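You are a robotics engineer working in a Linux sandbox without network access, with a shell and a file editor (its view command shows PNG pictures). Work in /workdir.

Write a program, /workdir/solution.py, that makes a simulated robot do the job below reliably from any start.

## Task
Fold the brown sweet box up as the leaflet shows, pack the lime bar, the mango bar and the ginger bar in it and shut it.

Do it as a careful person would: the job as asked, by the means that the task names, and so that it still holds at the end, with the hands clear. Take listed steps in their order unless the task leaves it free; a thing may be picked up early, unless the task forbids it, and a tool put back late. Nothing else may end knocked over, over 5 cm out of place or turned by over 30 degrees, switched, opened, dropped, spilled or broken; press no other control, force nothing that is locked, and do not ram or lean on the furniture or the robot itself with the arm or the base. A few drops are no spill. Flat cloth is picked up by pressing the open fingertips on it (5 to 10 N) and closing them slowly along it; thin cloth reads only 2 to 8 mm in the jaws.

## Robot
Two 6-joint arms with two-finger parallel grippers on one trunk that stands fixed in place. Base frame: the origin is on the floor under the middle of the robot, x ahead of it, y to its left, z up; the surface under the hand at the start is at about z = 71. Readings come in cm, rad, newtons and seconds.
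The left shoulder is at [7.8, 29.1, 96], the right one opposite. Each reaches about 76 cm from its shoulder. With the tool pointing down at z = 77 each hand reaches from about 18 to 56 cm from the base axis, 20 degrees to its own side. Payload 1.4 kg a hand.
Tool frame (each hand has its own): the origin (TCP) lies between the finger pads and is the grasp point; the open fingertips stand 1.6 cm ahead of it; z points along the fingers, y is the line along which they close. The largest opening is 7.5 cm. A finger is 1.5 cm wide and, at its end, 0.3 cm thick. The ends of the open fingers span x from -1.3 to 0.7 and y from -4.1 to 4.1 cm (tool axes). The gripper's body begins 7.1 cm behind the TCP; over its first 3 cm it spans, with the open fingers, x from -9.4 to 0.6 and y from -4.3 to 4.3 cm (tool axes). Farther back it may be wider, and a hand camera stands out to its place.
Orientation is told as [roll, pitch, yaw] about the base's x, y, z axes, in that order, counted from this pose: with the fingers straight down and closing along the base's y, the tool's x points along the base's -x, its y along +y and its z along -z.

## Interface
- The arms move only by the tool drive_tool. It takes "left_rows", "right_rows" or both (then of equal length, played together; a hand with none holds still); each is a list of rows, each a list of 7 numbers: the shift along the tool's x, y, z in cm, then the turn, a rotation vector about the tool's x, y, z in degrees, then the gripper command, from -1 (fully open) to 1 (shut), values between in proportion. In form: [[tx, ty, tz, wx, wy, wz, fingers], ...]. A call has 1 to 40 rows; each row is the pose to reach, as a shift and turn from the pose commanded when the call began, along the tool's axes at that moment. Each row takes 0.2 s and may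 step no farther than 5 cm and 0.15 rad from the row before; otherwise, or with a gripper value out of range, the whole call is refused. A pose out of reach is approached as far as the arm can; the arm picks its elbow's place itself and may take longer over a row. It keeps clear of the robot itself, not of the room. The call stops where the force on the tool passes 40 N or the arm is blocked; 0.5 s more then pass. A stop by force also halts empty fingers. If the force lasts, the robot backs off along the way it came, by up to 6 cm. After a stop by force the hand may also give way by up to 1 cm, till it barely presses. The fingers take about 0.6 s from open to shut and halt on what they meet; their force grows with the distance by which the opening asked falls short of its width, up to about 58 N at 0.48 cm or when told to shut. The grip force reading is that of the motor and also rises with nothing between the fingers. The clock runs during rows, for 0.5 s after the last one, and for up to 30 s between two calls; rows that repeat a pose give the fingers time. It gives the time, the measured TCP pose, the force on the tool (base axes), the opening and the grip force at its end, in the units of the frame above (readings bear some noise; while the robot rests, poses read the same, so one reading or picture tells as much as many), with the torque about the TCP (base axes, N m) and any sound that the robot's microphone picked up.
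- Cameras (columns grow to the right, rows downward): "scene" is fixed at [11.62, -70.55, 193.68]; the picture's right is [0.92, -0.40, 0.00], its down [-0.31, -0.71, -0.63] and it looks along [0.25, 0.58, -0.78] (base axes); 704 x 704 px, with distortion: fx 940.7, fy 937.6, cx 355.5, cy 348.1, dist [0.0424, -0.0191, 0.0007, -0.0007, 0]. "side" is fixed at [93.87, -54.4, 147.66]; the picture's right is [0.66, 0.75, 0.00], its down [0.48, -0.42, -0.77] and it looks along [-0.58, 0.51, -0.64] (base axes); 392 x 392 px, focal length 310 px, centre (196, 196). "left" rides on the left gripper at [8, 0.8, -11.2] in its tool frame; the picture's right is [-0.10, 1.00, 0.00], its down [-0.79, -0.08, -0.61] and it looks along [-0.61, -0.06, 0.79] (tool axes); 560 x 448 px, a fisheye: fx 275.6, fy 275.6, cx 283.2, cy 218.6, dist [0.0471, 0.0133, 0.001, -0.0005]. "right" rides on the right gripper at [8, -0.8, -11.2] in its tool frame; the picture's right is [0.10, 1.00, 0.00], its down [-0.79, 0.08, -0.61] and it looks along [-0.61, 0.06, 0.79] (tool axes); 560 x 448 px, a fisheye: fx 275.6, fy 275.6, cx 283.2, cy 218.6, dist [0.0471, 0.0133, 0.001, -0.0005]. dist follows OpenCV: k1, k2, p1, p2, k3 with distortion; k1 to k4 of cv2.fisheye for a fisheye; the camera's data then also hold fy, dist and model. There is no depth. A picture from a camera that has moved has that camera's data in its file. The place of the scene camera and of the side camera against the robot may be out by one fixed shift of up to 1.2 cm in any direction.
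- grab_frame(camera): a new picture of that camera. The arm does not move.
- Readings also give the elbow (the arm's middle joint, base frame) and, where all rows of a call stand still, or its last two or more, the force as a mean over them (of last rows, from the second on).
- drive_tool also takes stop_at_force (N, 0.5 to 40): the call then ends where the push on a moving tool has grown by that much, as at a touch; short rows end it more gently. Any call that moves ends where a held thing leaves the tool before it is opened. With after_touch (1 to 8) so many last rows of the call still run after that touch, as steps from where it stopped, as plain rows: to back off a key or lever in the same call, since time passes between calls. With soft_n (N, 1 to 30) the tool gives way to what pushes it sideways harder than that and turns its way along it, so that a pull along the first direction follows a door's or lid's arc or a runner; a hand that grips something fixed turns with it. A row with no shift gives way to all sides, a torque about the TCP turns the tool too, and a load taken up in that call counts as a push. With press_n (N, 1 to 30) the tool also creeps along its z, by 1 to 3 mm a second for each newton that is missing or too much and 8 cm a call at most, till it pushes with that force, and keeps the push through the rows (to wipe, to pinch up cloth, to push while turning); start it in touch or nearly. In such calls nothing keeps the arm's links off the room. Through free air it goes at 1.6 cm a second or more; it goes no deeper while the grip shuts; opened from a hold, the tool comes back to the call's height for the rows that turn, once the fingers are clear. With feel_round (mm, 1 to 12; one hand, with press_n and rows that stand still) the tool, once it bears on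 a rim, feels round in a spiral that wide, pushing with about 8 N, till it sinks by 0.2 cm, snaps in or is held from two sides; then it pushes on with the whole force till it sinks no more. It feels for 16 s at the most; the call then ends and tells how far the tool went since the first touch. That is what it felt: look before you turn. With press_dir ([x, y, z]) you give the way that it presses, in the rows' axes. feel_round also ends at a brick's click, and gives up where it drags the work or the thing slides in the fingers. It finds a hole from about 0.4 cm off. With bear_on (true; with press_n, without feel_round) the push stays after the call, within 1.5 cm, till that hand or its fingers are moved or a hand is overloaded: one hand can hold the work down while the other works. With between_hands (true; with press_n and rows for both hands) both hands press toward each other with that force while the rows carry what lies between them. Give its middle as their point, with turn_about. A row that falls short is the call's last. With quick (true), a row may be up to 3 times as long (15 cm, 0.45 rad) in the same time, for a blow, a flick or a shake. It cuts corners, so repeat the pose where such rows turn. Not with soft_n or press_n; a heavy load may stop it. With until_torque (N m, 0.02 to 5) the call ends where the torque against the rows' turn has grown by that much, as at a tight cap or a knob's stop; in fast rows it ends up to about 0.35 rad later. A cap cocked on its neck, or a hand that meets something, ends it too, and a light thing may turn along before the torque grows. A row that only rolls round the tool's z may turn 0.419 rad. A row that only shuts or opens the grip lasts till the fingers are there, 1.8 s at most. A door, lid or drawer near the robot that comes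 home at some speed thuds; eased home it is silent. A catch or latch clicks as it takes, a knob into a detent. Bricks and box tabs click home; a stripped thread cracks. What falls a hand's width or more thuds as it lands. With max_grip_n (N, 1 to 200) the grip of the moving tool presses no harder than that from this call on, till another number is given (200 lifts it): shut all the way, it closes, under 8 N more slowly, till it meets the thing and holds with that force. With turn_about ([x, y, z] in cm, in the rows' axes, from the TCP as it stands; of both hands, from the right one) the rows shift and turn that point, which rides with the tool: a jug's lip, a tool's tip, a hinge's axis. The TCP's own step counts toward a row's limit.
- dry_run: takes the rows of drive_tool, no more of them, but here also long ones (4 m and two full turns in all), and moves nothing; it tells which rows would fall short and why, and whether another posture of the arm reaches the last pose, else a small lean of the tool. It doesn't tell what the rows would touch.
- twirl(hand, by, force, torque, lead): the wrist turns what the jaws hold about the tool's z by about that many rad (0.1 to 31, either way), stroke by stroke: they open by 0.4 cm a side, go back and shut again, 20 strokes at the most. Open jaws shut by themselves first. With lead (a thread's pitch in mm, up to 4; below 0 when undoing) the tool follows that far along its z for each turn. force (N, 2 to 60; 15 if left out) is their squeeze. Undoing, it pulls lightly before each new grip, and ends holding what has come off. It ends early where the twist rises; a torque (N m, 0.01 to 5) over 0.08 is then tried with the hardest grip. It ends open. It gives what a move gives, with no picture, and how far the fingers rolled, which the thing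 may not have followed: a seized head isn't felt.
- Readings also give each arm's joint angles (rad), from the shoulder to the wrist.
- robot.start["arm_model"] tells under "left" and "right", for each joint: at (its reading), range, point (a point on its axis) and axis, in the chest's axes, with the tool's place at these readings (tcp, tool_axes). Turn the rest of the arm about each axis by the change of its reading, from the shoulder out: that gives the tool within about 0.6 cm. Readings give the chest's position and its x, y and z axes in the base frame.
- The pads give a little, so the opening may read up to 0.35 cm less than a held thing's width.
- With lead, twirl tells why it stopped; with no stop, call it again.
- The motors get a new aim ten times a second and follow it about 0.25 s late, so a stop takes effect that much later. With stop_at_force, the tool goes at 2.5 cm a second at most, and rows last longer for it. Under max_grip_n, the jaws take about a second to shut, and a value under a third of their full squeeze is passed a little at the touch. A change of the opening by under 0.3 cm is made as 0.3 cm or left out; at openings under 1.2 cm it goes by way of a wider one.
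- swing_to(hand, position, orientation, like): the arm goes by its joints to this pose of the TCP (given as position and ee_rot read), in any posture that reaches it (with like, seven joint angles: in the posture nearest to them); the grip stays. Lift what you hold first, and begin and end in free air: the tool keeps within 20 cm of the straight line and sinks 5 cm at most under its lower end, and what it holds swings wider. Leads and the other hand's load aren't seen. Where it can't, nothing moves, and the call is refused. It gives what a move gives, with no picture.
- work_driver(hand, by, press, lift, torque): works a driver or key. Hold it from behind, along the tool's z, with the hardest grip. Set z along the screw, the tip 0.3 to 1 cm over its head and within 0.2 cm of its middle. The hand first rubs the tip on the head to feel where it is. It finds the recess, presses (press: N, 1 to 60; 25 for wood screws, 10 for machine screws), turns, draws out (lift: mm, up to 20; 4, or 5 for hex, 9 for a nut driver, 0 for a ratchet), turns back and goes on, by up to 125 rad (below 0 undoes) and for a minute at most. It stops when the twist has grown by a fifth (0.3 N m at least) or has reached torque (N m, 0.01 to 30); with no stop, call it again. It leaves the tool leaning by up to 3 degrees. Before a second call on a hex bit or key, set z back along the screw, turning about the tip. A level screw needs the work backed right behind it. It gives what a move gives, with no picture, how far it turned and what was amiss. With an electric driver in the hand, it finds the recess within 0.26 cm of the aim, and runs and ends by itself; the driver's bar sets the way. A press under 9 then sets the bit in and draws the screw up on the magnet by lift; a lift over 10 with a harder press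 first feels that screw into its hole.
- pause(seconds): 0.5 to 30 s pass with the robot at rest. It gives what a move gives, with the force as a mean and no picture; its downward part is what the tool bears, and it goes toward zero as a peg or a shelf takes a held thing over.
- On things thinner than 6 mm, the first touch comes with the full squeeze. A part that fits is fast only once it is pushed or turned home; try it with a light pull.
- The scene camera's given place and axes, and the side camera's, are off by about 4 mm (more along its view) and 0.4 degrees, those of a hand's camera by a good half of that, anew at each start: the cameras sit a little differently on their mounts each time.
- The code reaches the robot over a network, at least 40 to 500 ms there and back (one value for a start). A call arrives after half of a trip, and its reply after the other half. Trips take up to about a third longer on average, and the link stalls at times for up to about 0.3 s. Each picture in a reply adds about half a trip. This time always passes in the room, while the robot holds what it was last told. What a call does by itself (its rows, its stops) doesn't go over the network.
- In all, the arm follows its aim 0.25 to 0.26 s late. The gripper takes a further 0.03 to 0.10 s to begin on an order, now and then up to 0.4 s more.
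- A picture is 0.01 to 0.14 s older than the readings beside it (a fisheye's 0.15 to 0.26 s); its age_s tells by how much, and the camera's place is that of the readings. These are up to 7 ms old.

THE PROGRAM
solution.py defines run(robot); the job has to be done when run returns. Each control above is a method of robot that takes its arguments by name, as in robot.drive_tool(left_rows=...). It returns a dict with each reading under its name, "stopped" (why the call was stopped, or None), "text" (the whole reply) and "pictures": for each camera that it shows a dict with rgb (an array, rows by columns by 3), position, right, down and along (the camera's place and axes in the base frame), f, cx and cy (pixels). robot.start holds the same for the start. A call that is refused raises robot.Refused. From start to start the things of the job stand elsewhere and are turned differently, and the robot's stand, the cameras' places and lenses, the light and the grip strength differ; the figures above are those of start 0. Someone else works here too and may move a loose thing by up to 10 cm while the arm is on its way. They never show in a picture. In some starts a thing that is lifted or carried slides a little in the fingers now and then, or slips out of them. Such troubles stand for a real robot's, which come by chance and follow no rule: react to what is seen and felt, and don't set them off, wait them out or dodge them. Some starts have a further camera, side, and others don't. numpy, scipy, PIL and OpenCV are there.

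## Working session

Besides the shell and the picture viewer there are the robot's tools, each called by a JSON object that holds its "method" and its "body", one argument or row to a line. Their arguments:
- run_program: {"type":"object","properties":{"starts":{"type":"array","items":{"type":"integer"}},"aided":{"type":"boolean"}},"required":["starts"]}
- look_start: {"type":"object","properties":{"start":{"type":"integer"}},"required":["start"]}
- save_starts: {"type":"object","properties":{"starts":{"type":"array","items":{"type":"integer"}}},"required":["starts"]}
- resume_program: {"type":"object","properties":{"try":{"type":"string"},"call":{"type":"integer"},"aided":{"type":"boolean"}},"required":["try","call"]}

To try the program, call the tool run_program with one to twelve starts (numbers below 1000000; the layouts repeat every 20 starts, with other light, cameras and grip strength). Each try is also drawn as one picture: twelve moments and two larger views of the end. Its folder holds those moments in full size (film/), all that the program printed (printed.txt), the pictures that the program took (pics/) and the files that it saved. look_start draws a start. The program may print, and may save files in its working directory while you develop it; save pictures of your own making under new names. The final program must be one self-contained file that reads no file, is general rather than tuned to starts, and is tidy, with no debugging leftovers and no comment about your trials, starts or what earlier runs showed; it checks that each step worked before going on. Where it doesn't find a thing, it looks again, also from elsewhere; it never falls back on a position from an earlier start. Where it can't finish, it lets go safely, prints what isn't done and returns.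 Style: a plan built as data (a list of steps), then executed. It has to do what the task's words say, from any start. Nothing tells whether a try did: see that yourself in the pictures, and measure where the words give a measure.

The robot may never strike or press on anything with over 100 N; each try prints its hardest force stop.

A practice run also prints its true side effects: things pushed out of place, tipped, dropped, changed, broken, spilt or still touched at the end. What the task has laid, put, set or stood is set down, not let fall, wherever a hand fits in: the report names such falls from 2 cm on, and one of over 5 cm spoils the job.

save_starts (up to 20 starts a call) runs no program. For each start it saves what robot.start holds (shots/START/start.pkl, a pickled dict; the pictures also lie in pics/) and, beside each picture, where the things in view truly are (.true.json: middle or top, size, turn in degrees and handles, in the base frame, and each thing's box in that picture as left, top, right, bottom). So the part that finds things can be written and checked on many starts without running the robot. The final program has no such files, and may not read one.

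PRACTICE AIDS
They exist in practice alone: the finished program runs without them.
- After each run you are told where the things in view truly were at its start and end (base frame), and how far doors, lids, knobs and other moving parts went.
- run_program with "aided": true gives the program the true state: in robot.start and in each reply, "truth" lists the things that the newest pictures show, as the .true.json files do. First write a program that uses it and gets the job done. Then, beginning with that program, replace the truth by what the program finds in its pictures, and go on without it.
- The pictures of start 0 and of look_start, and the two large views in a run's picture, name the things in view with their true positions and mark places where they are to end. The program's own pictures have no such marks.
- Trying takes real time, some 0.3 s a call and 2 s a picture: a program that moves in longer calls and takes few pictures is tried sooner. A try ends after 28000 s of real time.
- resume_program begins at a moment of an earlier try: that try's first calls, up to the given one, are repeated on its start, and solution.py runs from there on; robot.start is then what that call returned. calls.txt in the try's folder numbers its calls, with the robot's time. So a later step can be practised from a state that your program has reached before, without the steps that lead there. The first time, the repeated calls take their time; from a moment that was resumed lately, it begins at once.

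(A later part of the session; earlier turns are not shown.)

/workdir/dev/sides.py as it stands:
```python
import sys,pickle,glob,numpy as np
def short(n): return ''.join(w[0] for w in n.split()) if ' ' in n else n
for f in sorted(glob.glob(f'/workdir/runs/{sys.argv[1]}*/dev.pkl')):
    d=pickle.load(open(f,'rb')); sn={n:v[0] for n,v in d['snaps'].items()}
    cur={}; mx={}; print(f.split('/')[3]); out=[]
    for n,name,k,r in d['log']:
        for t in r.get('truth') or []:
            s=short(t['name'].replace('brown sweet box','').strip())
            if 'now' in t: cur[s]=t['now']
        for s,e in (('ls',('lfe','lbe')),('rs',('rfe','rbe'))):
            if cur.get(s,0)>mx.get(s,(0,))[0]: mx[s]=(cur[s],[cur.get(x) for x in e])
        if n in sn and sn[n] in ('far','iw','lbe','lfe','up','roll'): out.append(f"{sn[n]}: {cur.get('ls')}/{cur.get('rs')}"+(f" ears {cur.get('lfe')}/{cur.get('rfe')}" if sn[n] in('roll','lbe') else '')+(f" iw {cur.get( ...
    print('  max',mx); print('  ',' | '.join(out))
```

{"method": "run_program", "body": {
  "starts": [0,2,11,16,19,1,5,6],
  "aided": true
}}

```text
start 0: the program ran to its end; ended at 2503 s after 1154 calls; force stops 1, the hardest at 40 N; side effects: none; picture: runs/073_start0/film.png
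truly, at the start (base frame, cm): brown sweet box middle [49.3, 15.8, 73.1], turned 12.0 degrees; lime bar middle [41.6, -11.0, 74.7], turned -95.0 degrees; brown sweet box inside top [49.3, 16.0, 73.3], turned 12.0 degrees; mango bar middle [49.6, -11.7, 74.7], turned -95.0 degrees; ginger bar middle [57.6, -12.4, 74.7], turned -95.0 degrees; wooden tray middle [28.0, -41.5, 74.1], turned 0.0 degrees; brown sweet box left side middle [39.0, 13.7, 73.1], turned to -0.0 degrees (shut 90.0, open 0.0); brown sweet box left back ear middle [37.1, 23.0, 73.1], turned to 0.0 degrees (shut 90.0, open 0.0); brown sweet box left front ear middle [41.0, 4.2, 73.1], turned to -0.0 degrees (shut 90.0, open 0.0); brown sweet box left lid wing middle [36.3, 32.4, 73.1], turned to 0.0 degrees (shut 90.0, open 0.0); brown sweet box back wall middle [47.4, 25.2, 73.1], turned to -0.0 degrees (shut 90.0, open 0.0); brown sweet box front wall middle [51.2, 6.5, 73.1], turned to -0.0 degrees (shut 90.0, open 0.0); brown sweet box lid middle [45.6, 34.0, 73.1], turned to 0.0 degrees (shut 90.0, open 0.0); brown sweet box wall top middle [51.8, 3.9, 73.1], turned to -0.0 degrees (shut 90.0, open 0.0); brown sweet box inner wall middle [52.3, 1.3, 73.1], turned to 0.0 degrees (shut 90.0, open 0.0); brown sweet box right side middle [59.6, 17.9, 73.1], turned to -0.0 degrees (shut 90.0, open 0.0)
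truly, at the end (base frame, cm): brown sweet box middle [42.1, 10.4, 73.2], turned -10.0 degrees; lime bar middle [41.6, -11.0, 74.7], turned -95.0 degrees; brown sweet box inside top [42.1, 10.6, 73.3], turned -10.0 degrees; mango bar middle [49.6, -11.7, 74.7], turned -95.0 degrees; ginger bar middle [57.6, -12.4, 74.7], turned -95.0 degrees; wooden tray middle [28.0, -41.5, 74.1], turned 0.0 degrees; brown sweet box left lid wing middle [36.0, 30.6, 73.2], turned to 0.7 degrees (shut 90.0, open 0.0); brown sweet box lid flap middle [46.8, 37.1, 73.2], turned to 1.0 degrees (shut 90.0, open 0.0); brown sweet box lid middle [45.3, 28.6, 73.2], turned to -0.0 degrees (shut 90.0, open 0.0); brown sweet box left back ear middle [37.8, 17.9, 75.5], turned to 94.6 degrees (shut 90.0, open 0.0); brown sweet box back wall middle [43.7, 19.8, 73.2], turned to 0.0 degrees (shut 90.0, open 0.0); brown sweet box left side middle [34.0, 11.8, 75.5], turned to 89.1 degrees (shut 90.0, open 0.0); brown sweet box right back ear middle [48.8, 16.6, 75.5], turned to 80.1 degrees (shut 90.0, open 0.0); brown sweet box right lid wing middle [54.7, 27.3, 73.2], turned to 0.5 degrees (shut 90.0, open 0.0); brown sweet box left front ear middle [35.7, 4.4, 75.5], turned to 86.8 degrees (shut 90.0, open 0.0); sweets board middle [49.6, -11.7, 73.4], turned -95.0 degrees
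truly, parts that move: brown sweet box left side turns from 90 (shut) to 0 (open) degrees: -0 at the start, -0 to 154.4 on the way, 89.1 at the end; brown sweet box left back ear turns from 90 (shut) to 0 (open) degrees: 0 at the start, -54.9 to 162.8 on the way, 94.6 at the end; brown sweet box left front ear turns from 90 (shut) to 0 (open) degrees: -0 at the start, -54.9 to 146.2 on the way, 86.8 at the end; brown sweet box left lid wing turns from 90 (shut) to 0 (open) degrees: 0 at the start, 0 to 1.1 on the way, 0.7 at the end; brown sweet box back wall turns from 90 (shut) to 0 (open) degrees: -0 at the start, -1.9 to 2.3 on the way, 0 at the end; brown sweet box front wall turns from 90 (shut) to 0 (open) degrees: -0 at the start, -0.2 to 90.9 on the way, 53 at the end; brown sweet box lid turns from 90 (shut) to 0 (open) degrees: 0 at the start, -0.7 to 0.5 on the way, -0 at the end; brown sweet box wall top turns from 90 (shut) to 0 (open) degrees: -0 at the start, -0.3 to 87.9 on the way, 39.3 at the end
real s 3629 cpu 105

start 2: the program ran to its end; ended at 2577 s after 1241 calls; force stops 0; side effects: none; picture: runs/073_start2/film.png
truly, at the start (base frame, cm): brown sweet box middle [47.3, 19.5, 73.1], turned 3.0 degrees; lime bar middle [43.4, -10.4, 74.7], turned -103.0 degrees; brown sweet box inside top [47.3, 19.7, 73.3], turned 3.0 degrees; mango bar middle [51.2, -12.2, 74.7], turned -103.0 degrees; ginger bar middle [59.0, -14.0, 74.7], turned -103.0 degrees; brown sweet box left side middle [36.8, 19.0, 73.1], turned to -0.0 degrees (shut 90.0, open 0.0); brown sweet box left front ear middle [37.2, 9.3, 73.1], turned to -0.0 degrees (shut 90.0, open 0.0); brown sweet box left back ear middle [36.3, 28.5, 73.1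], turned to 0.0 degrees (shut 90.0, open 0.0); brown sweet box front wall middle [47.7, 10.0, 73.1], turned to -0.0 degrees (shut 90.0, open 0.0); brown sweet box wall top middle [47.8, 7.3, 73.1], turned to -0.0 degrees (shut 90.0, open 0.0); wooden tray middle [28.0, -41.5, 74.1], turned 0.0 degrees; brown sweet box inner wall middle [48.0, 4.7, 73.1], turned to 0.0 degrees (shut 90.0, open 0.0); brown sweet box back wall middle [46.8, 29.0, 73.1], turned to -0.0 degrees (shut 90.0, open 0.0); brown sweet box left lid wing middle [36.9, 37.9, 73.1], turned to 0.0 degrees (shut 90.0, open 0.0); brown sweet box right side middle [57.8, 20.0, 73.1], turned to -0.0 degrees (shut 90.0, open 0.0); brown sweet box right front ear middle [58.2, 10.3, 73.1], turned to -0.0 degrees (shut 90.0, open 0.0)
truly, at the end (base frame, cm): brown sweet box middle [42.7, 10.2, 73.1], turned -14.0 degrees; lime bar middle [47.0, 9.8, 74.1], turned -104.0 degrees; brown sweet box inside top [42.7, 10.3, 73.3], turned -14.0 degrees; mango bar middle [42.9, 10.1, 74.1], turned -105.0 degrees; ginger bar middle [38.5, 12.0, 74.1], turned -102.0 degrees; wooden tray middle [28.0, -41.5, 74.1], turned 0.0 degrees; brown sweet box left back ear middle [39.0, 18.2, 75.5], turned to 89.4 degrees (shut 90.0, open 0.0); brown sweet box back wall middle [44.5, 17.2, 75.5], turned to 87.5 degrees (shut 90.0, open 0.0); brown sweet box left lid wing middle [35.5, 12.5, 75.8], turned to 95.4 degrees (shut 90.0, open 0.0); brown sweet box left side middle [34.8, 12.2, 75.5], turned to 89.6 degrees (shut 90.0, open 0.0); brown sweet box lid middle [42.9, 10.9, 77.6], turned to 94.7 degrees (shut 90.0, open 0.0); brown sweet box right back ear middle [49.7, 15.5, 75.5], turned to 89.4 degrees (shut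 90.0, open 0.0); brown sweet box left front ear middle [36.0, 4.8, 75.5], turned to 89.6 degrees (shut 90.0, open 0.0); brown sweet box wall top middle [41.0, 3.5, 77.9], turned to 80.9 degrees (shut 90.0, open 0.0); sweets board middle [51.2, -12.2, 73.4], turned -103.0 degrees; brown sweet box lid flap middle [41.2, 4.3, 75.4], turned to 84.7 degrees (shut 90.0, open 0.0)
truly, parts that move: brown sweet box left side turns from 90 (shut) to 0 (open) degrees: -0 at the start, -0 to 151.7 on the way, 89.6 at the end; brown sweet box left front ear turns from 90 (shut) to 0 (open) degrees: -0 at the start, -40.1 to 142.9 on the way, 89.6 at the end; brown sweet box left back ear turns from 90 (shut) to 0 (open) degrees: 0 at the start, -40.6 to 144.1 on the way, 89.4 at the end; brown sweet box front wall turns from 90 (shut) to 0 (open) degrees: -0 at the start, -0.1 to 90.7 on the way, 89.5 at the end; brown sweet box wall top turns from 90 (shut) to 0 (open) degrees: -0 at the start, -0.6 to 84.5 on the way, 80.9 at the end; brown sweet box inner wall turns from 90 (shut) to 0 (open) degrees: 0 at the start, 0 to 139.4 on the way, 98.4 at the end; brown sweet box back wall turns from 90 (shut) to 0 (open) degrees: -0 at the start, -0.7 to 90.6 on the way, 87.5 at the end; brown sweet box left lid wing turns from 90 (shut) to 0 (open) degrees: 0 at the start, 0 to 162.9 on the way, 95.4 at the end
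real s 3894 cpu 140

start 11: the program ran to its end; ended at 2552 s after 1124 calls; force stops 0; side effects: none; picture: runs/073_start11/film.png
truly, at the start (base frame, cm): brown sweet box middle [48.2, 18.7, 73.1], turned 20.0 degrees; lime bar middle [40.2, -12.5, 74.7], turned -87.0 degrees; brown sweet box inside top [48.1, 18.9, 73.3], turned 20.0 degrees; mango bar middle [48.2, -12.1, 74.7], turned -87.0 degrees; ginger bar middle [56.2, -11.6, 74.7], turned -87.0 degrees; sweets board middle [48.2, -12.1, 73.4], turned -87.0 degrees; brown sweet box left side middle [38.3, 15.1, 73.1], turned to -0.0 degrees (shut 90.0, open 0.0); brown sweet box left back ear middle [35.1, 24.0, 73.1], turned to 0.0 degrees (shut 90.0, open 0.0); brown sweet box left front ear middle [41.6, 6.0, 73.1], turned to -0.0 degrees (shut 90.0, open 0.0); brown sweet box inner wall middle [53.3, 4.7, 73.1], turned to 0.0 degrees (shut 90.0, open 0.0); brown sweet box back wall middle [44.9, 27.7, 73.1], turned to -0.0 degrees (shut 90.0, open 0.0); brown sweet box left lid wing middle [32.8, 33.2, 73.1], turned to 0.0 degrees (shut 90.0, open 0.0); brown sweet box front wall middle [51.4, 9.8, 73.1], turned to -0.0 degrees (shut 90.0, open 0.0); brown sweet box wall top middle [52.4, 7.2, 73.1], turned to -0.0 degrees (shut 90.0, open 0.0); wooden tray middle [28.0, -41.5, 74.1], turned 0.0 degrees; brown sweet box lid middle [41.9, 36.1, 73.1], turned to 0.0 degrees (shut 90.0, open 0.0)
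truly, at the end (base frame, cm): brown sweet box middle [40.3, 18.3, 73.2], turned -10.0 degrees; lime bar middle [40.2, -12.5, 74.7], turned -87.0 degrees; brown sweet box inside top [40.3, 18.5, 73.3], turned -10.0 degrees; mango bar middle [48.2, -12.1, 74.7], turned -87.0 degrees; ginger bar middle [56.2, -11.6, 74.7], turned -87.0 degrees; brown sweet box left lid wing middle [34.3, 38.5, 73.2], turned to 0.1 degrees (shut 90.0, open 0.0); brown sweet box left back ear middle [33.1, 29.1, 75.5], turned to -16.3 degrees (shut 90.0, open 0.0); wooden tray middle [28.0, -41.5, 74.1], turned 0.0 degrees; brown sweet box lid middle [43.6, 36.5, 73.1], turned to 0.0 degrees (shut 90.0, open 0.0); brown sweet box lid flap middle [45.1, 44.9, 73.2], turned to 0.0 degrees (shut 90.0, open 0.0); brown sweet box left side middle [32.2, 19.7, 75.5], turned to 88.5 degrees (shut 90.0, open 0.0); brown sweet box back wall middle [42.0, 27.7, 73.1], turned to -0.0 degrees (shut 90.0, open 0.0); brown sweet box right back ear middle [50.4, 26.1, 75.5], turned to -1.3 degrees (shut 90.0, open 0.0); brown sweet box right lid wing middle [52.9, 35.1, 73.2], turned to 0.4 degrees (shut 90.0, open 0.0); brown sweet box left front ear middle [29.7, 10.4, 75.5], turned to -16.0 degrees (shut 90.0, open 0.0); brown sweet box right side middle [48.6, 16.8, 75.5], turned to 81.5 degrees (shut 90.0, open 0.0)
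truly, parts that move: brown sweet box left side turns from 90 (shut) to 0 (open) degrees: -0 at the start, -0 to 149.8 on the way, 88.5 at the end; brown sweet box left back ear turns from 90 (shut) to 0 (open) degrees: 0 at the start, -33.6 to 0 on the way, -16.3 at the end; brown sweet box left front ear turns from 90 (shut) to 0 (open) degrees: -0 at the start, -33 to -0 on the way, -16 at the end; brown sweet box inner wall turns from 90 (shut) to 0 (open) degrees: 0 at the start, 0 to 59.5 on the way, 31.3 at the end; brown sweet box back wall turns from 90 (shut) to 0 (open) degrees: -0 at the start, -0.1 to 1.4 on the way, -0 at the end; brown sweet box left lid wing turns from 90 (shut) to 0 (open) degrees: 0 at the start, 0 to 0.1 on the way, 0.1 at the end; brown sweet box front wall turns from 90 (shut) to 0 (open) degrees: -0 at the start, -0.2 to 1.3 on the way, 0 at the end; brown sweet box wall top turns from 90 (shut) to 0 (open) degrees: -0 at the start, -0.8 to 2.6 on the way, -0.1 at the end
real s 3449 cpu 97

start 16: the program ran to its end; ended at 2472 s after 1146 calls; force stops 3, the hardest at 40 N; side effects: none; picture: runs/073_start16/film.png
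truly, at the start (base frame, cm): brown sweet box middle [46.3, 16.4, 73.1], turned 31.0 degrees; lime bar middle [45.4, -12.5, 74.7], turned -88.0 degrees; brown sweet box inside top [46.2, 16.6, 73.3], turned 31.0 degrees; mango bar middle [53.4, -12.3, 74.7], turned -88.0 degrees; ginger bar middle [61.4, -12.0, 74.7], turned -88.0 degrees; brown sweet box left back ear middle [32.4, 19.2, 73.1], turned to 0.0 degrees (shut 90.0, open 0.0); brown sweet box left side middle [37.2, 11.1, 73.1], turned to 0.0 degrees (shut 90.0, open 0.0); brown sweet box back wall middle [41.4, 24.6, 73.1], turned to -0.0 degrees (shut 90.0, open 0.0); brown sweet box left lid wing middle [28.6, 27.8, 73.1], turned to 0.0 degrees (shut 90.0, open 0.0); wooden tray middle [28.0, -41.5, 74.1], turned 0.0 degrees; brown sweet box left front ear middle [42.2, 2.7, 73.1], turned to -0.0 degrees (shut 90.0, open 0.0); brown sweet box lid middle [36.9, 32.4, 73.1], turned to -0.0 degrees (shut 90.0, open 0.0); brown sweet box front wall middle [51.1, 8.2, 73.1], turned to -0.0 degrees (shut 90.0, open 0.0); brown sweet box wall top middle [52.5, 5.9, 73.1], turned to -0.0 degrees (shut 90.0, open 0.0); brown sweet box right back ear middle [50.5, 29.9, 73.1], turned to 0.0 degrees (shut 90.0, open 0.0); brown sweet box right side middle [55.3, 21.8, 73.1], turned to -0.0 degrees (shut 90.0, open 0.0)
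truly, at the end (base frame, cm): brown sweet box middle [37.9, 17.9, 73.2], turned -11.0 degrees; lime bar middle [45.4, -12.5, 74.7], turned -88.0 degrees; brown sweet box inside top [37.9, 18.1, 73.3], turned -11.0 degrees; mango bar middle [53.4, -12.3, 74.7], turned -88.0 degrees; ginger bar middle [61.4, -12.0, 74.7], turned -88.0 degrees; brown sweet box left lid wing middle [32.1, 38.1, 73.2], turned to 0.0 degrees (shut 90.0, open 0.0); brown sweet box left back ear middle [31.1, 28.8, 75.5], turned to -6.8 degrees (shut 90.0, open 0.0); wooden tray middle [28.0, -41.5, 74.1], turned 0.0 degrees; brown sweet box lid middle [41.3, 36.1, 73.2], turned to -0.0 degrees (shut 90.0, open 0.0); brown sweet box lid flap middle [42.9, 44.5, 73.2], turned to 0.0 degrees (shut 90.0, open 0.0); brown sweet box left side middle [29.7, 19.4, 75.5], turned to 84.5 degrees (shut 90.0, open 0.0); brown sweet box back wall middle [39.7, 27.3, 73.2], turned to 0.0 degrees (shut 90.0, open 0.0); brown sweet box right back ear middle [48.0, 25.6, 75.5], turned to -1.4 degrees (shut 90.0, open 0.0); brown sweet box right lid wing middle [50.7, 34.6, 73.2], turned to 0.2 degrees (shut 90.0, open 0.0); brown sweet box left front ear middle [27.5, 9.9, 75.5], turned to -6.7 degrees (shut 90.0, open 0.0); brown sweet box right side middle [46.2, 16.3, 75.5], turned to 81.6 degrees (shut 90.0, open 0.0)
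truly, parts that move: brown sweet box left back ear turns from 90 (shut) to 0 (open) degrees: 0 at the start, -19.2 to 0 on the way, -6.8 at the end; brown sweet box left side turns from 90 (shut) to 0 (open) degrees: 0 at the start, 0 to 143 on the way, 84.5 at the end; brown sweet box back wall turns from 90 (shut) to 0 (open) degrees: -0 at the start, -0.2 to 0.2 on the way, 0 at the end; brown sweet box left lid wing turns from 90 (shut) to 0 (open) degrees: 0 at the start, 0 to 0 on the way, 0 at the end; brown sweet box left front ear turns from 90 (shut) to 0 (open) degrees: -0 at the start, -19.2 to -0 on the way, -6.7 at the end; brown sweet box lid turns from 90 (shut) to 0 (open) degrees: -0 at the start, -0.1 to 0.1 on the way, -0 at the end; brown sweet box front wall turns from 90 (shut) to 0 (open) degrees: -0 at the start, -0.1 to 0.6 on the way, 0 at the end; brown sweet box wall top turns from 90 (shut) to 0 (open) degrees: -0 at the start, -0.4 to 2.1 on the way, -0.1 at the end
real s 3388 cpu 92

start 19: the program did not end by itself; ended at 2974 s after 1439 calls; force stops 2, the hardest at 40 N; side effects: sweets lid is still touched; sweets flap is still touched; picture: runs/073_start19/film.png
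truly, at the start (base frame, cm): brown sweet box middle [52.3, 15.4, 73.1], turned 12.0 degrees; lime bar middle [43.5, -10.9, 74.7], turned -94.0 degrees; brown sweet box inside top [52.2, 15.6, 73.3], turned 12.0 degrees; mango bar middle [51.5, -11.5, 74.7], turned -94.0 degrees; ginger bar middle [59.5, -12.1, 74.7], turned -94.0 degrees; wooden tray middle [28.0, -41.5, 74.1], turned 0.0 degrees; brown sweet box left side middle [42.0, 13.2, 73.1], turned to -0.0 degrees (shut 90.0, open 0.0); brown sweet box left back ear middle [40.0, 22.5, 73.1], turned to 0.0 degrees (shut 90.0, open 0.0); brown sweet box left front ear middle [44.1, 3.7, 73.1], turned to -0.0 degrees (shut 90.0, open 0.0); brown sweet box left lid wing middle [39.0, 31.8, 73.1], turned to 0.0 degrees (shut 90.0, open 0.0); brown sweet box back wall middle [50.2, 24.7, 73.1], turned to -0.0 degrees (shut 90.0, open 0.0); brown sweet box front wall middle [54.3, 6.1, 73.1], turned to -0.0 degrees (shut 90.0, open 0.0); brown sweet box wall top middle [54.9, 3.5, 73.1], turned to -0.0 degrees (shut 90.0, open 0.0); brown sweet box lid middle [48.3, 33.5, 73.1], turned to 0.0 degrees (shut 90.0, open 0.0); brown sweet box inner wall middle [55.4, 0.9, 73.1], turned to 0.0 degrees (shut 90.0, open 0.0); sweets board middle [51.5, -11.5, 73.4], turned -94.0 degrees
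truly, at the end (base frame, cm): brown sweet box middle [42.0, 10.9, 73.1], turned -15.0 degrees; lime bar middle [46.3, 10.9, 74.1], turned -106.0 degrees; brown sweet box inside top [42.0, 11.0, 73.3], turned -15.0 degrees; mango bar middle [42.5, 11.4, 74.1], turned -104.0 degrees; ginger bar middle [37.8, 12.7, 74.1], turned -104.0 degrees; brown sweet box lid flap middle [40.8, 6.5, 85.9], turned to 68.0 degrees (shut 90.0, open 0.0); brown sweet box lid middle [42.5, 13.0, 82.3], turned to 47.7 degrees (shut 90.0, open 0.0); brown sweet box back wall middle [43.8, 17.8, 75.5], turned to 90.5 degrees (shut 90.0, open 0.0); brown sweet box left back ear middle [38.4, 18.9, 75.5], turned to 90.0 degrees (shut 90.0, open 0.0); brown sweet box left lid wing middle [34.9, 13.6, 81.2], turned to 94.2 degrees (shut 90.0, open 0.0); brown sweet box wall top middle [40.2, 4.3, 77.9], turned to 79.7 degrees (shut 90.0, open 0.0); brown sweet box right back ear middle [49.1, 16.0, 75.6], turned to 90.4 degrees (shut 90.0, open 0.0); brown sweet box left side middle [34.1, 13.0, 75.5], turned to 88.9 degrees (shut 90.0, open 0.0); brown sweet box right lid wing middle [49.4, 9.7, 81.2], turned to 96.3 degrees (shut 90.0, open 0.0); brown sweet box inner wall middle [40.3, 4.6, 75.7], turned to 99.3 degrees (shut 90.0, open 0.0); brown sweet box front wall middle [40.1, 3.9, 75.5], turned to 89.5 degrees (shut 90.0, open 0.0)
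truly, parts that move: brown sweet box left side turns from 90 (shut) to 0 (open) degrees: -0 at the start, -0 to 149.9 on the way, 88.9 at the end; brown sweet box left back ear turns from 90 (shut) to 0 (open) degrees: 0 at the start, -34 to 146.2 on the way, 90 at the end; brown sweet box left front ear turns from 90 (shut) to 0 (open) degrees: -0 at the start, -33.4 to 144.8 on the way, 89.6 at the end; brown sweet box left lid wing turns from 90 (shut) to 0 (open) degrees: 0 at the start, 0 to 160.2 on the way, 94.2 at the end; brown sweet box back wall turns from 90 (shut) to 0 (open) degrees: -0 at the start, -0.8 to 90.6 on the way, 90.5 at the end; brown sweet box front wall turns from 90 (shut) to 0 (open) degrees: -0 at the start, -0.1 to 92.6 on the way, 89.5 at the end; brown sweet box wall top turns from 90 (shut) to 0 (open) degrees: -0 at the start, -0.9 to 83.9 on the way, 79.7 at the end; brown sweet box lid turns from 90 (shut) to 0 (open) degrees: 0 at the start, -0.6 to 47.7 on the way, 47.7 at the end

start 1: the program ran to its end; ended at 2795 s after 1306 calls; force stops 0; side effects: none; picture: runs/073_start1/film.png
truly, at the start (base frame, cm): brown sweet box middle [48.5, 18.4, 73.1], turned -6.0 degrees; lime bar middle [40.9, -11.4, 74.7], turned -91.0 degrees; brown sweet box inside top [48.5, 18.5, 73.3], turned -6.0 degrees; mango bar middle [48.9, -11.4, 74.7], turned -91.0 degrees; ginger bar middle [56.9, -11.5, 74.7], turned -91.0 degrees; brown sweet box left side middle [38.0, 19.6, 73.1], turned to -0.0 degrees (shut 90.0, open 0.0); brown sweet box left front ear middle [36.9, 9.9, 73.1], turned to -0.0 degrees (shut 90.0, open 0.0); brown sweet box left back ear middle [39.1, 29.0, 73.1], turned to 0.0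 degrees (shut 90.0, open 0.0); sweets board middle [48.9, -11.4, 73.4], turned -91.0 degrees; brown sweet box front wall middle [47.4, 8.9, 73.1], turned to -0.0 degrees (shut 90.0, open 0.0); brown sweet box wall top middle [47.1, 6.2, 73.1], turned to -0.0 degrees (shut 90.0, open 0.0); brown sweet box back wall middle [49.5, 27.8, 73.1], turned to -0.0 degrees (shut 90.0, open 0.0); brown sweet box inner wall middle [46.8, 3.6, 73.1], turned to 0.0 degrees (shut 90.0, open 0.0); brown sweet box left lid wing middle [41.2, 38.2, 73.1], turned to 0.0 degrees (shut 90.0, open 0.0); brown sweet box right side middle [58.9, 17.2, 73.1], turned to -0.0 degrees (shut 90.0, open 0.0); brown sweet box lid middle [50.6, 36.8, 73.1], turned to 0.0 degrees (shut 90.0, open 0.0)
truly, at the end (base frame, cm): brown sweet box middle [41.3, 18.2, 73.2], turned -11.0 degrees; lime bar middle [40.9, -11.4, 74.7], turned -91.0 degrees; brown sweet box inside top [41.4, 18.4, 73.3], turned -11.0 degrees; mango bar middle [48.9, -11.4, 74.7], turned -91.0 degrees; ginger bar middle [56.9, -11.5, 74.7], turned -91.0 degrees; brown sweet box left lid wing middle [35.4, 38.5, 73.2], turned to 0.3 degrees (shut 90.0, open 0.0); brown sweet box left back ear middle [34.7, 29.1, 75.5], turned to -0.3 degrees (shut 90.0, open 0.0); wooden tray middle [28.0, -41.5, 74.1], turned 0.0 degrees; brown sweet box lid middle [44.7, 36.5, 73.2], turned to -0.0 degrees (shut 90.0, open 0.0); brown sweet box lid flap middle [46.3, 44.9, 73.2], turned to 0.0 degrees (shut 90.0, open 0.0); brown sweet box left side middle [32.9, 19.8, 75.5], turned to 80.8 degrees (shut 90.0, open 0.0); brown sweet box back wall middle [43.1, 27.6, 73.2], turned to 0.0 degrees (shut 90.0, open 0.0); brown sweet box right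 back ear middle [51.4, 26.0, 75.5], turned to -1.2 degrees (shut 90.0, open 0.0); brown sweet box right lid wing middle [54.1, 35.0, 73.2], turned to 0.2 degrees (shut 90.0, open 0.0); brown sweet box left front ear middle [31.1, 10.2, 75.5], turned to -0.3 degrees (shut 90.0, open 0.0); brown sweet box right side middle [49.7, 16.7, 75.5], turned to 82.1 degrees (shut 90.0, open 0.0)
truly, parts that move: brown sweet box left side turns from 90 (shut) to 0 (open) degrees: -0 at the start, -0 to 137.6 on the way, 80.8 at the end; brown sweet box left front ear turns from 90 (shut) to 0 (open) degrees: -0 at the start, -6.5 to 0.1 on the way, -0.3 at the end; brown sweet box left back ear turns from 90 (shut) to 0 (open) degrees: 0 at the start, -6.5 to 1.4 on the way, -0.3 at the end; brown sweet box front wall turns from 90 (shut) to 0 (open) degrees: -0 at the start, -0.3 to 0.8 on the way, 0.1 at the end; brown sweet box wall top turns from 90 (shut) to 0 (open) degrees: -0 at the start, -0.7 to 3.4 on the way, -0.1 at the end; brown sweet box back wall turns from 90 (shut) to 0 (open) degrees: -0 at the start, -0.1 to 0.2 on the way, 0 at the end; brown sweet box inner wall turns from 90 (shut) to 0 (open) degrees: 0 at the start, 0 to 58.8 on the way, 30.7 at the end; brown sweet box left lid wing turns from 90 (shut) to 0 (open) degrees: 0 at the start, 0 to 0.3 on the way, 0.3 at the end
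real s 3868 cpu 102

start 5: the program ran to its end; ended at 2361 s after 1037 calls; force stops 2, the hardest at 40 N; side effects: none; picture: runs/073_start5/film.png
truly, at the start (base frame, cm): brown sweet box middle [47.7, 19.6, 73.1], turned -20.0 degrees; lime bar middle [43.9, -11.5, 74.7], turned -91.0 degrees; brown sweet box inside top [47.7, 19.8, 73.3], turned -20.0 degrees; mango bar middle [51.9, -11.6, 74.7], turned -91.0 degrees; ginger bar middle [59.9, -11.7, 74.7], turned -91.0 degrees; wooden tray middle [28.0, -41.5, 74.1], turned 0.0 degrees; brown sweet box left front ear middle [34.5, 14.0, 73.1], turned to -0.0 degrees (shut 90.0, open 0.0); brown sweet box left side middle [37.7, 23.1, 73.1], turned to -0.0 degrees (shut 90.0, open 0.0); brown sweet box wall top middle [43.6, 8.1, 73.1], turned to -0.0 degrees (shut 90.0, open 0.0); brown sweet box front wall middle [44.5, 10.6, 73.1], turned to -0.0 degrees (shut 90.0, open 0.0); brown sweet box inner wall middle [42.7, 5.6, 73.1], turned to 0.0 degrees (shut 90.0, open 0.0); brown sweet box left back ear middle [40.9, 32.1, 73.1], turned to 0.0 degrees (shut 90.0, open 0.0); brown sweet box right front ear middle [54.3, 6.9, 73.1], turned to -0.0 degrees (shut 90.0, open 0.0); brown sweet box back wall middle [50.8, 28.6, 73.1], turned to -0.0 degrees (shut 90.0, open 0.0); brown sweet box right side middle [57.6, 16.1, 73.1], turned to -0.0 degrees (shut 90.0, open 0.0); brown sweet box left lid wing middle [45.0, 40.5, 73.1], turned to 0.0 degrees (shut 90.0, open 0.0)
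truly, at the end (base frame, cm): brown sweet box middle [40.7, 18.0, 73.2], turned -10.0 degrees; lime bar middle [43.9, -11.5, 74.7], turned -91.0 degrees; brown sweet box inside top [40.7, 18.1, 73.3], turned -10.0 degrees; mango bar middle [51.9, -11.6, 74.7], turned -91.0 degrees; ginger bar middle [59.9, -11.7, 74.7], turned -91.0 degrees; wooden tray middle [28.0, -41.5, 74.1], turned 0.0 degrees; brown sweet box left lid wing middle [34.7, 38.2, 73.2], turned to 0.2 degrees (shut 90.0, open 0.0); brown sweet box left back ear middle [32.8, 28.5, 75.6], turned to -37.3 degrees (shut 90.0, open 0.0); brown sweet box lid middle [44.0, 36.2, 73.2], turned to -0.0 degrees (shut 90.0, open 0.0); brown sweet box lid flap middle [45.5, 44.6, 73.1], turned to 0.0 degrees (shut 90.0, open 0.0); brown sweet box left side middle [32.8, 19.4, 75.5], turned to 93.2 degrees (shut 90.0, open 0.0); brown sweet box back wall middle [42.4, 27.3, 73.2], turned to 0.0 degrees (shut 90.0, open 0.0); brown sweet box right back ear middle [50.8, 25.8, 75.5], turned to -0.9 degrees (shut 90.0, open 0.0); brown sweet box right lid wing middle [53.3, 34.8, 73.2], turned to 0.1 degrees (shut 90.0, open 0.0); brown sweet box left front ear middle [29.5, 10.7, 75.6], turned to -37.0 degrees (shut 90.0, open 0.0); brown sweet box right side middle [49.0, 16.5, 75.5], turned to 82.1 degrees (shut 90.0, open 0.0)
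truly, parts that move: brown sweet box left front ear turns from 90 (shut) to 0 (open) degrees: -0 at the start, -72.4 to -0 on the way, -37 at the end; brown sweet box left side turns from 90 (shut) to 0 (open) degrees: -0 at the start, -0 to 159 on the way, 93.2 at the end; brown sweet box wall top turns from 90 (shut) to 0 (open) degrees: -0 at the start, -0.3 to 4.5 on the way, 0 at the end; brown sweet box front wall turns from 90 (shut) to 0 (open) degrees: -0 at the start, -0.1 to 0.2 on the way, 0 at the end; brown sweet box inner wall turns from 90 (shut) to 0 (open) degrees: 0 at the start, 0 to 54.4 on the way, 27.9 at the end; brown sweet box left back ear turns from 90 (shut) to 0 (open) degrees: 0 at the start, -72.4 to 0 on the way, -37.3 at the end; brown sweet box right front ear turns from 90 (shut) to 0 (open) degrees: -0 at the start, -7.5 to 0.2 on the way, -0.9 at the end; brown sweet box back wall turns from 90 (shut) to 0 (open) degrees: -0 at the start, -0.1 to 0.3 on the way, 0 at the end
real s 3434 cpu 119

start 6: the program did not end by itself; ended at 3040 s after 1320 calls; force stops 2, the hardest at 40 N; side effects: sweets is still touched; picture: runs/073_start6/film.png
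truly, at the start (base frame, cm): brown sweet box middle [44.9, 15.9, 73.1], turned -26.0 degrees; lime bar middle [44.0, -10.8, 74.7], turned -97.0 degrees; brown sweet box inside top [45.0, 16.1, 73.3], turned -26.0 degrees; mango bar middle [52.0, -11.7, 74.7], turned -97.0 degrees; ginger bar middle [59.9, -12.7, 74.7], turned -97.0 degrees; brown sweet box left side middle [35.4, 20.5, 73.1], turned to -0.0 degrees (shut 90.0, open 0.0); wooden tray middle [28.0, -41.5, 74.1], turned 0.0 degrees; brown sweet box left front ear middle [31.2, 11.7, 73.1], turned to -0.0 degrees (shut 90.0, open 0.0); brown sweet box left back ear middle [39.5, 29.0, 73.1], turned to 0.0 degrees (shut 90.0, open 0.0); brown sweet box front wall middle [40.7, 7.3, 73.1], turned to -0.0 degrees (shut 90.0, open 0.0); brown sweet box wall top middle [39.6, 4.9, 73.1], turned to -0.0 degrees (shut 90.0, open 0.0); brown sweet box back wall middle [49.0, 24.5, 73.1], turned to -0.0 degrees (shut 90.0, open 0.0); brown sweet box inner wall middle [38.4, 2.5, 73.1], turned to 0.0 degrees (shut 90.0, open 0.0); brown sweet box left lid wing middle [44.5, 37.0, 73.1], turned to 0.0 degrees (shut 90.0, open 0.0); brown sweet box right side middle [54.4, 11.4, 73.1], turned to -0.0 degrees (shut 90.0, open 0.0); brown sweet box lid middle [52.9, 32.6, 73.1], turned to 0.0 degrees (shut 90.0, open 0.0)
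truly, at the end (base frame, cm): brown sweet box middle [40.2, 17.6, 73.1], turned -10.0 degrees; lime bar middle [44.0, -10.8, 74.7], turned -97.0 degrees; brown sweet box inside top [40.3, 17.8, 73.3], turned -10.0 degrees; mango bar middle [52.0, -11.7, 74.7], turned -97.0 degrees; ginger bar middle [59.9, -12.7, 74.7], turned -97.0 degrees; brown sweet box left front ear middle [33.7, 11.5, 75.7], turned to 83.7 degrees (shut 90.0, open 0.0); brown sweet box inner wall middle [37.8, 3.5, 75.1], turned to 32.4 degrees (shut 90.0, open 0.0); brown sweet box back wall middle [41.8, 27.0, 73.1], turned to 0.0 degrees (shut 90.0, open 0.0); brown sweet box wall top middle [38.2, 5.6, 73.6], turned to -0.6 degrees (shut 90.0, open 0.0); brown sweet box front wall middle [38.6, 8.2, 73.4], turned to 5.6 degrees (shut 90.0, open 0.0); brown sweet box left back ear middle [35.7, 25.6, 75.7], turned to 84.1 degrees (shut 90.0, open 0.0); brown sweet box right back ear middle [47.5, 23.4, 76.1], turned to 87.4 degrees (shut 90.0, open 0.0); brown sweet box left side middle [32.0, 19.0, 75.5], turned to 85.0 degrees (shut 90.0, open 0.0); brown sweet box right side middle [48.8, 16.2, 75.4], turned to 75.4 degrees (shut 90.0, open 0.0); brown sweet box right front ear middle [44.9, 9.7, 76.2], turned to 86.4 degrees (shut 90.0, open 0.0); brown sweet box lid middle [43.3, 35.9, 73.1], turned to -0.0 degrees (shut 90.0, open 0.0)
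truly, parts that move: brown sweet box left side turns from 90 (shut) to 0 (open) degrees: -0 at the start, -0 to 151 on the way, 85 at the end; brown sweet box left front ear turns from 90 (shut) to 0 (open) degrees: -0 at the start, -37.8 to 143.3 on the way, 83.7 at the end; brown sweet box left back ear turns from 90 (shut) to 0 (open) degrees: 0 at the start, -38.4 to 145.1 on the way, 84.1 at the end; brown sweet box front wall turns from 90 (shut) to 0 (open) degrees: -0 at the start, -0.2 to 28.1 on the way, 5.6 at the end; brown sweet box wall top turns from 90 (shut) to 0 (open) degrees: -0 at the start, -0.6 to 12.8 on the way, -0.6 at the end; brown sweet box back wall turns from 90 (shut) to 0 (open) degrees: -0 at the start, -0.2 to 0.5 on the way, 0 at the end; brown sweet box inner wall turns from 90 (shut) to 0 (open) degrees: 0 at the start, 0 to 71.5 on the way, 32.4 at the end; brown sweet box left lid wing turns from 90 (shut) to 0 (open) degrees: 0 at the start, 0 to 0.4 on the way, 0.3 at the end
```

```bash
cd /workdir && python3 dev/sum.py 073 | head -120 && python3 dev/sides.py 073 | head -60
```

```text
073_start0 find 10 W1, side 469 W1 S1, side2 67, iw 120, far 312, far2 434 W1 S4, surv 17, lbe 52 S2, rbe 47, lfe 60, rfe 27, up 51, lift 36, raise 35, >roll t=1738 W4 N9 R25 real s 3629
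      [roll] the tabs of the front wall do not click home
      [roll] the left hand cannot reach the top of the front wall
      [roll] the box does not stay where it is seen
      [roll] GAVE UP at roll
073_start1 find 9 W1, side 696, side2 23, iw 148, far 162, >far2 t=1038 W1 S4 real s 3868
      [side] the left side does not stay folded
      [far2] the right side does not stay folded
      [far2] the right side does not stay folded
      [far2] the right side does not stay folded
      [far2] GAVE UP at far2
073_start2 find 9 W1, side 267, side2 64, iw 121, far 225 W1, far2 289 S3, surv 16, lbe 38, rbe 66, lfe 56, rfe 26, up 41, lift 39, raise 26, roll 178, rwing 191 S1, lwing 312, flap 188, liftlid 50, back 32, lime 87 N1, mango 44 N1, ginger 45 N1, shut 165 W1 N1, >done t=2577 real s 3894
073_start5 find 8 W1, side 342 W1 S2, side2 60, iw 104, far 176, >far2 t=692 S5 real s 3434
      [far2] the right side does not stay folded
      [far2] the right side does not stay folded
      [far2] the right side does not stay folded
      [far2] GAVE UP at far2
073_start6 find 9 W1, side 258, side2 67, iw 124, far 219 W1 S1, far2 1330 W3 S13, surv 16, lbe 39, rbe 88, lfe 65, rfe 27, up 499, >lift t=2742
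      [far2] the right side does not stay folded
      [up] the inner wall does not stay folded
      [up] the inner wall does not stay folded
      [lift] the front wall does not come up
      [lift] WATCHDOG
073_start11 find 10 W1, side 242, side2 60, iw 147, far 278, >far2 t=738 W3 real s 3449
      [far2] the right side does not stay folded
      [far2] the right side does not stay folded
      [far2] the right side does not stay folded
      [far2] GAVE UP at far2
073_start16 find 7 W1, side 238 W1 S3, side2 61, iw 144, far 154, >far2 t=606 S1 real s 3388
      [far2] the right side does not stay folded
      [far2] the right side does not stay folded
      [far2] the right side does not stay folded
      [far2] GAVE UP at far2
073_start19 find 8 W1, side 234 S1, side2 62, iw 118, far 179, far2 698 W1 S10, surv 15, lbe 66, rbe 82, lfe 55, rfe 29, up 42, lift 37, raise 27, roll 200, rwing 245, lwing 313, flap 176, liftlid 50, back 32, lime 174 W6 N4 R1, mango 44 N1, ginger 44 N2, >shut t=2933 R1
      [far2] the right side does not stay folded
      [lime] the right hand cannot reach the inside of the box
      [lime] the right hand cannot reach the inside of the box
      [shut] WATCHDOG
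073_start0
  max {'ls': (154.4, [-54.9, -54.9]), 'rs': (138.9, [-10.0, -10.0])}
   iw: 91.4/0.0 | far: 91.4/0.0 | lbe: 91.0/82.9 ears -29.4/-1.1 | lfe: 82.5/80.9 | up: 86.6/78.2 | roll: 86.4/78.2 ears 85.6/92.2 iw 70.1 fw 46.8
073_start1
  max {'ls': (137.6, [-6.5, -6.5]), 'rs': (138.5, [-6.0, -6.1])}
   iw: 81.1/0.1 | far: 80.9/0.1
073_start11
  max {'ls': (149.8, [-33.0, -33.6]), 'rs': (137.2, [-4.0, -4.0])}
   iw: 88.9/0.0 | far: 88.8/0.0
073_start16
  max {'ls': (143.0, [-19.2, -19.2]), 'rs': (137.3, [-6.2, -6.1])}
   iw: 84.8/0.2 | far: 84.7/0.2
073_start19
  max {'ls': (149.9, [-33.4, -34.0]), 'rs': (138.6, [-8.6, -8.6])}
   iw: 88.9/0.1 | far: 88.9/0.1 | lbe: 88.6/82.3 ears -15.9/-1.3 | lfe: 86.6/75.2 | up: 86.0/74.6 | roll: 85.2/75.1 ears 84.5/88.9 iw 71.3 fw 50.7
073_start2
  max {'ls': (151.7, [-40.1, -40.6]), 'rs': (139.3, [-7.3, -7.4])}
   iw: 90.8/0.1 | far: 90.8/0.1 | lbe: 91.0/82.6 ears -25.1/-1.2 | lfe: 90.5/78.4 | up: 86.5/78.4 | roll: 85.4/78.3 ears 83.5/83.0 iw 65.2 fw 49.2
073_start5
  max {'ls': (159.0, [-72.4, -72.4]), 'rs': (137.8, [-6.8, -6.8])}
   iw: 93.8/0.3 | far: 93.8/0.3
073_start6
  max {'ls': (151.0, [-37.8, -38.4]), 'rs': (138.3, [-7.9, -7.8])}
   iw: 89.8/0.1 | far: 89.7/0.1 | lbe: 89.6/82.7 ears -20.0/-0.9 | lfe: 87.7/76.8 | up: 84.9/75.4
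```

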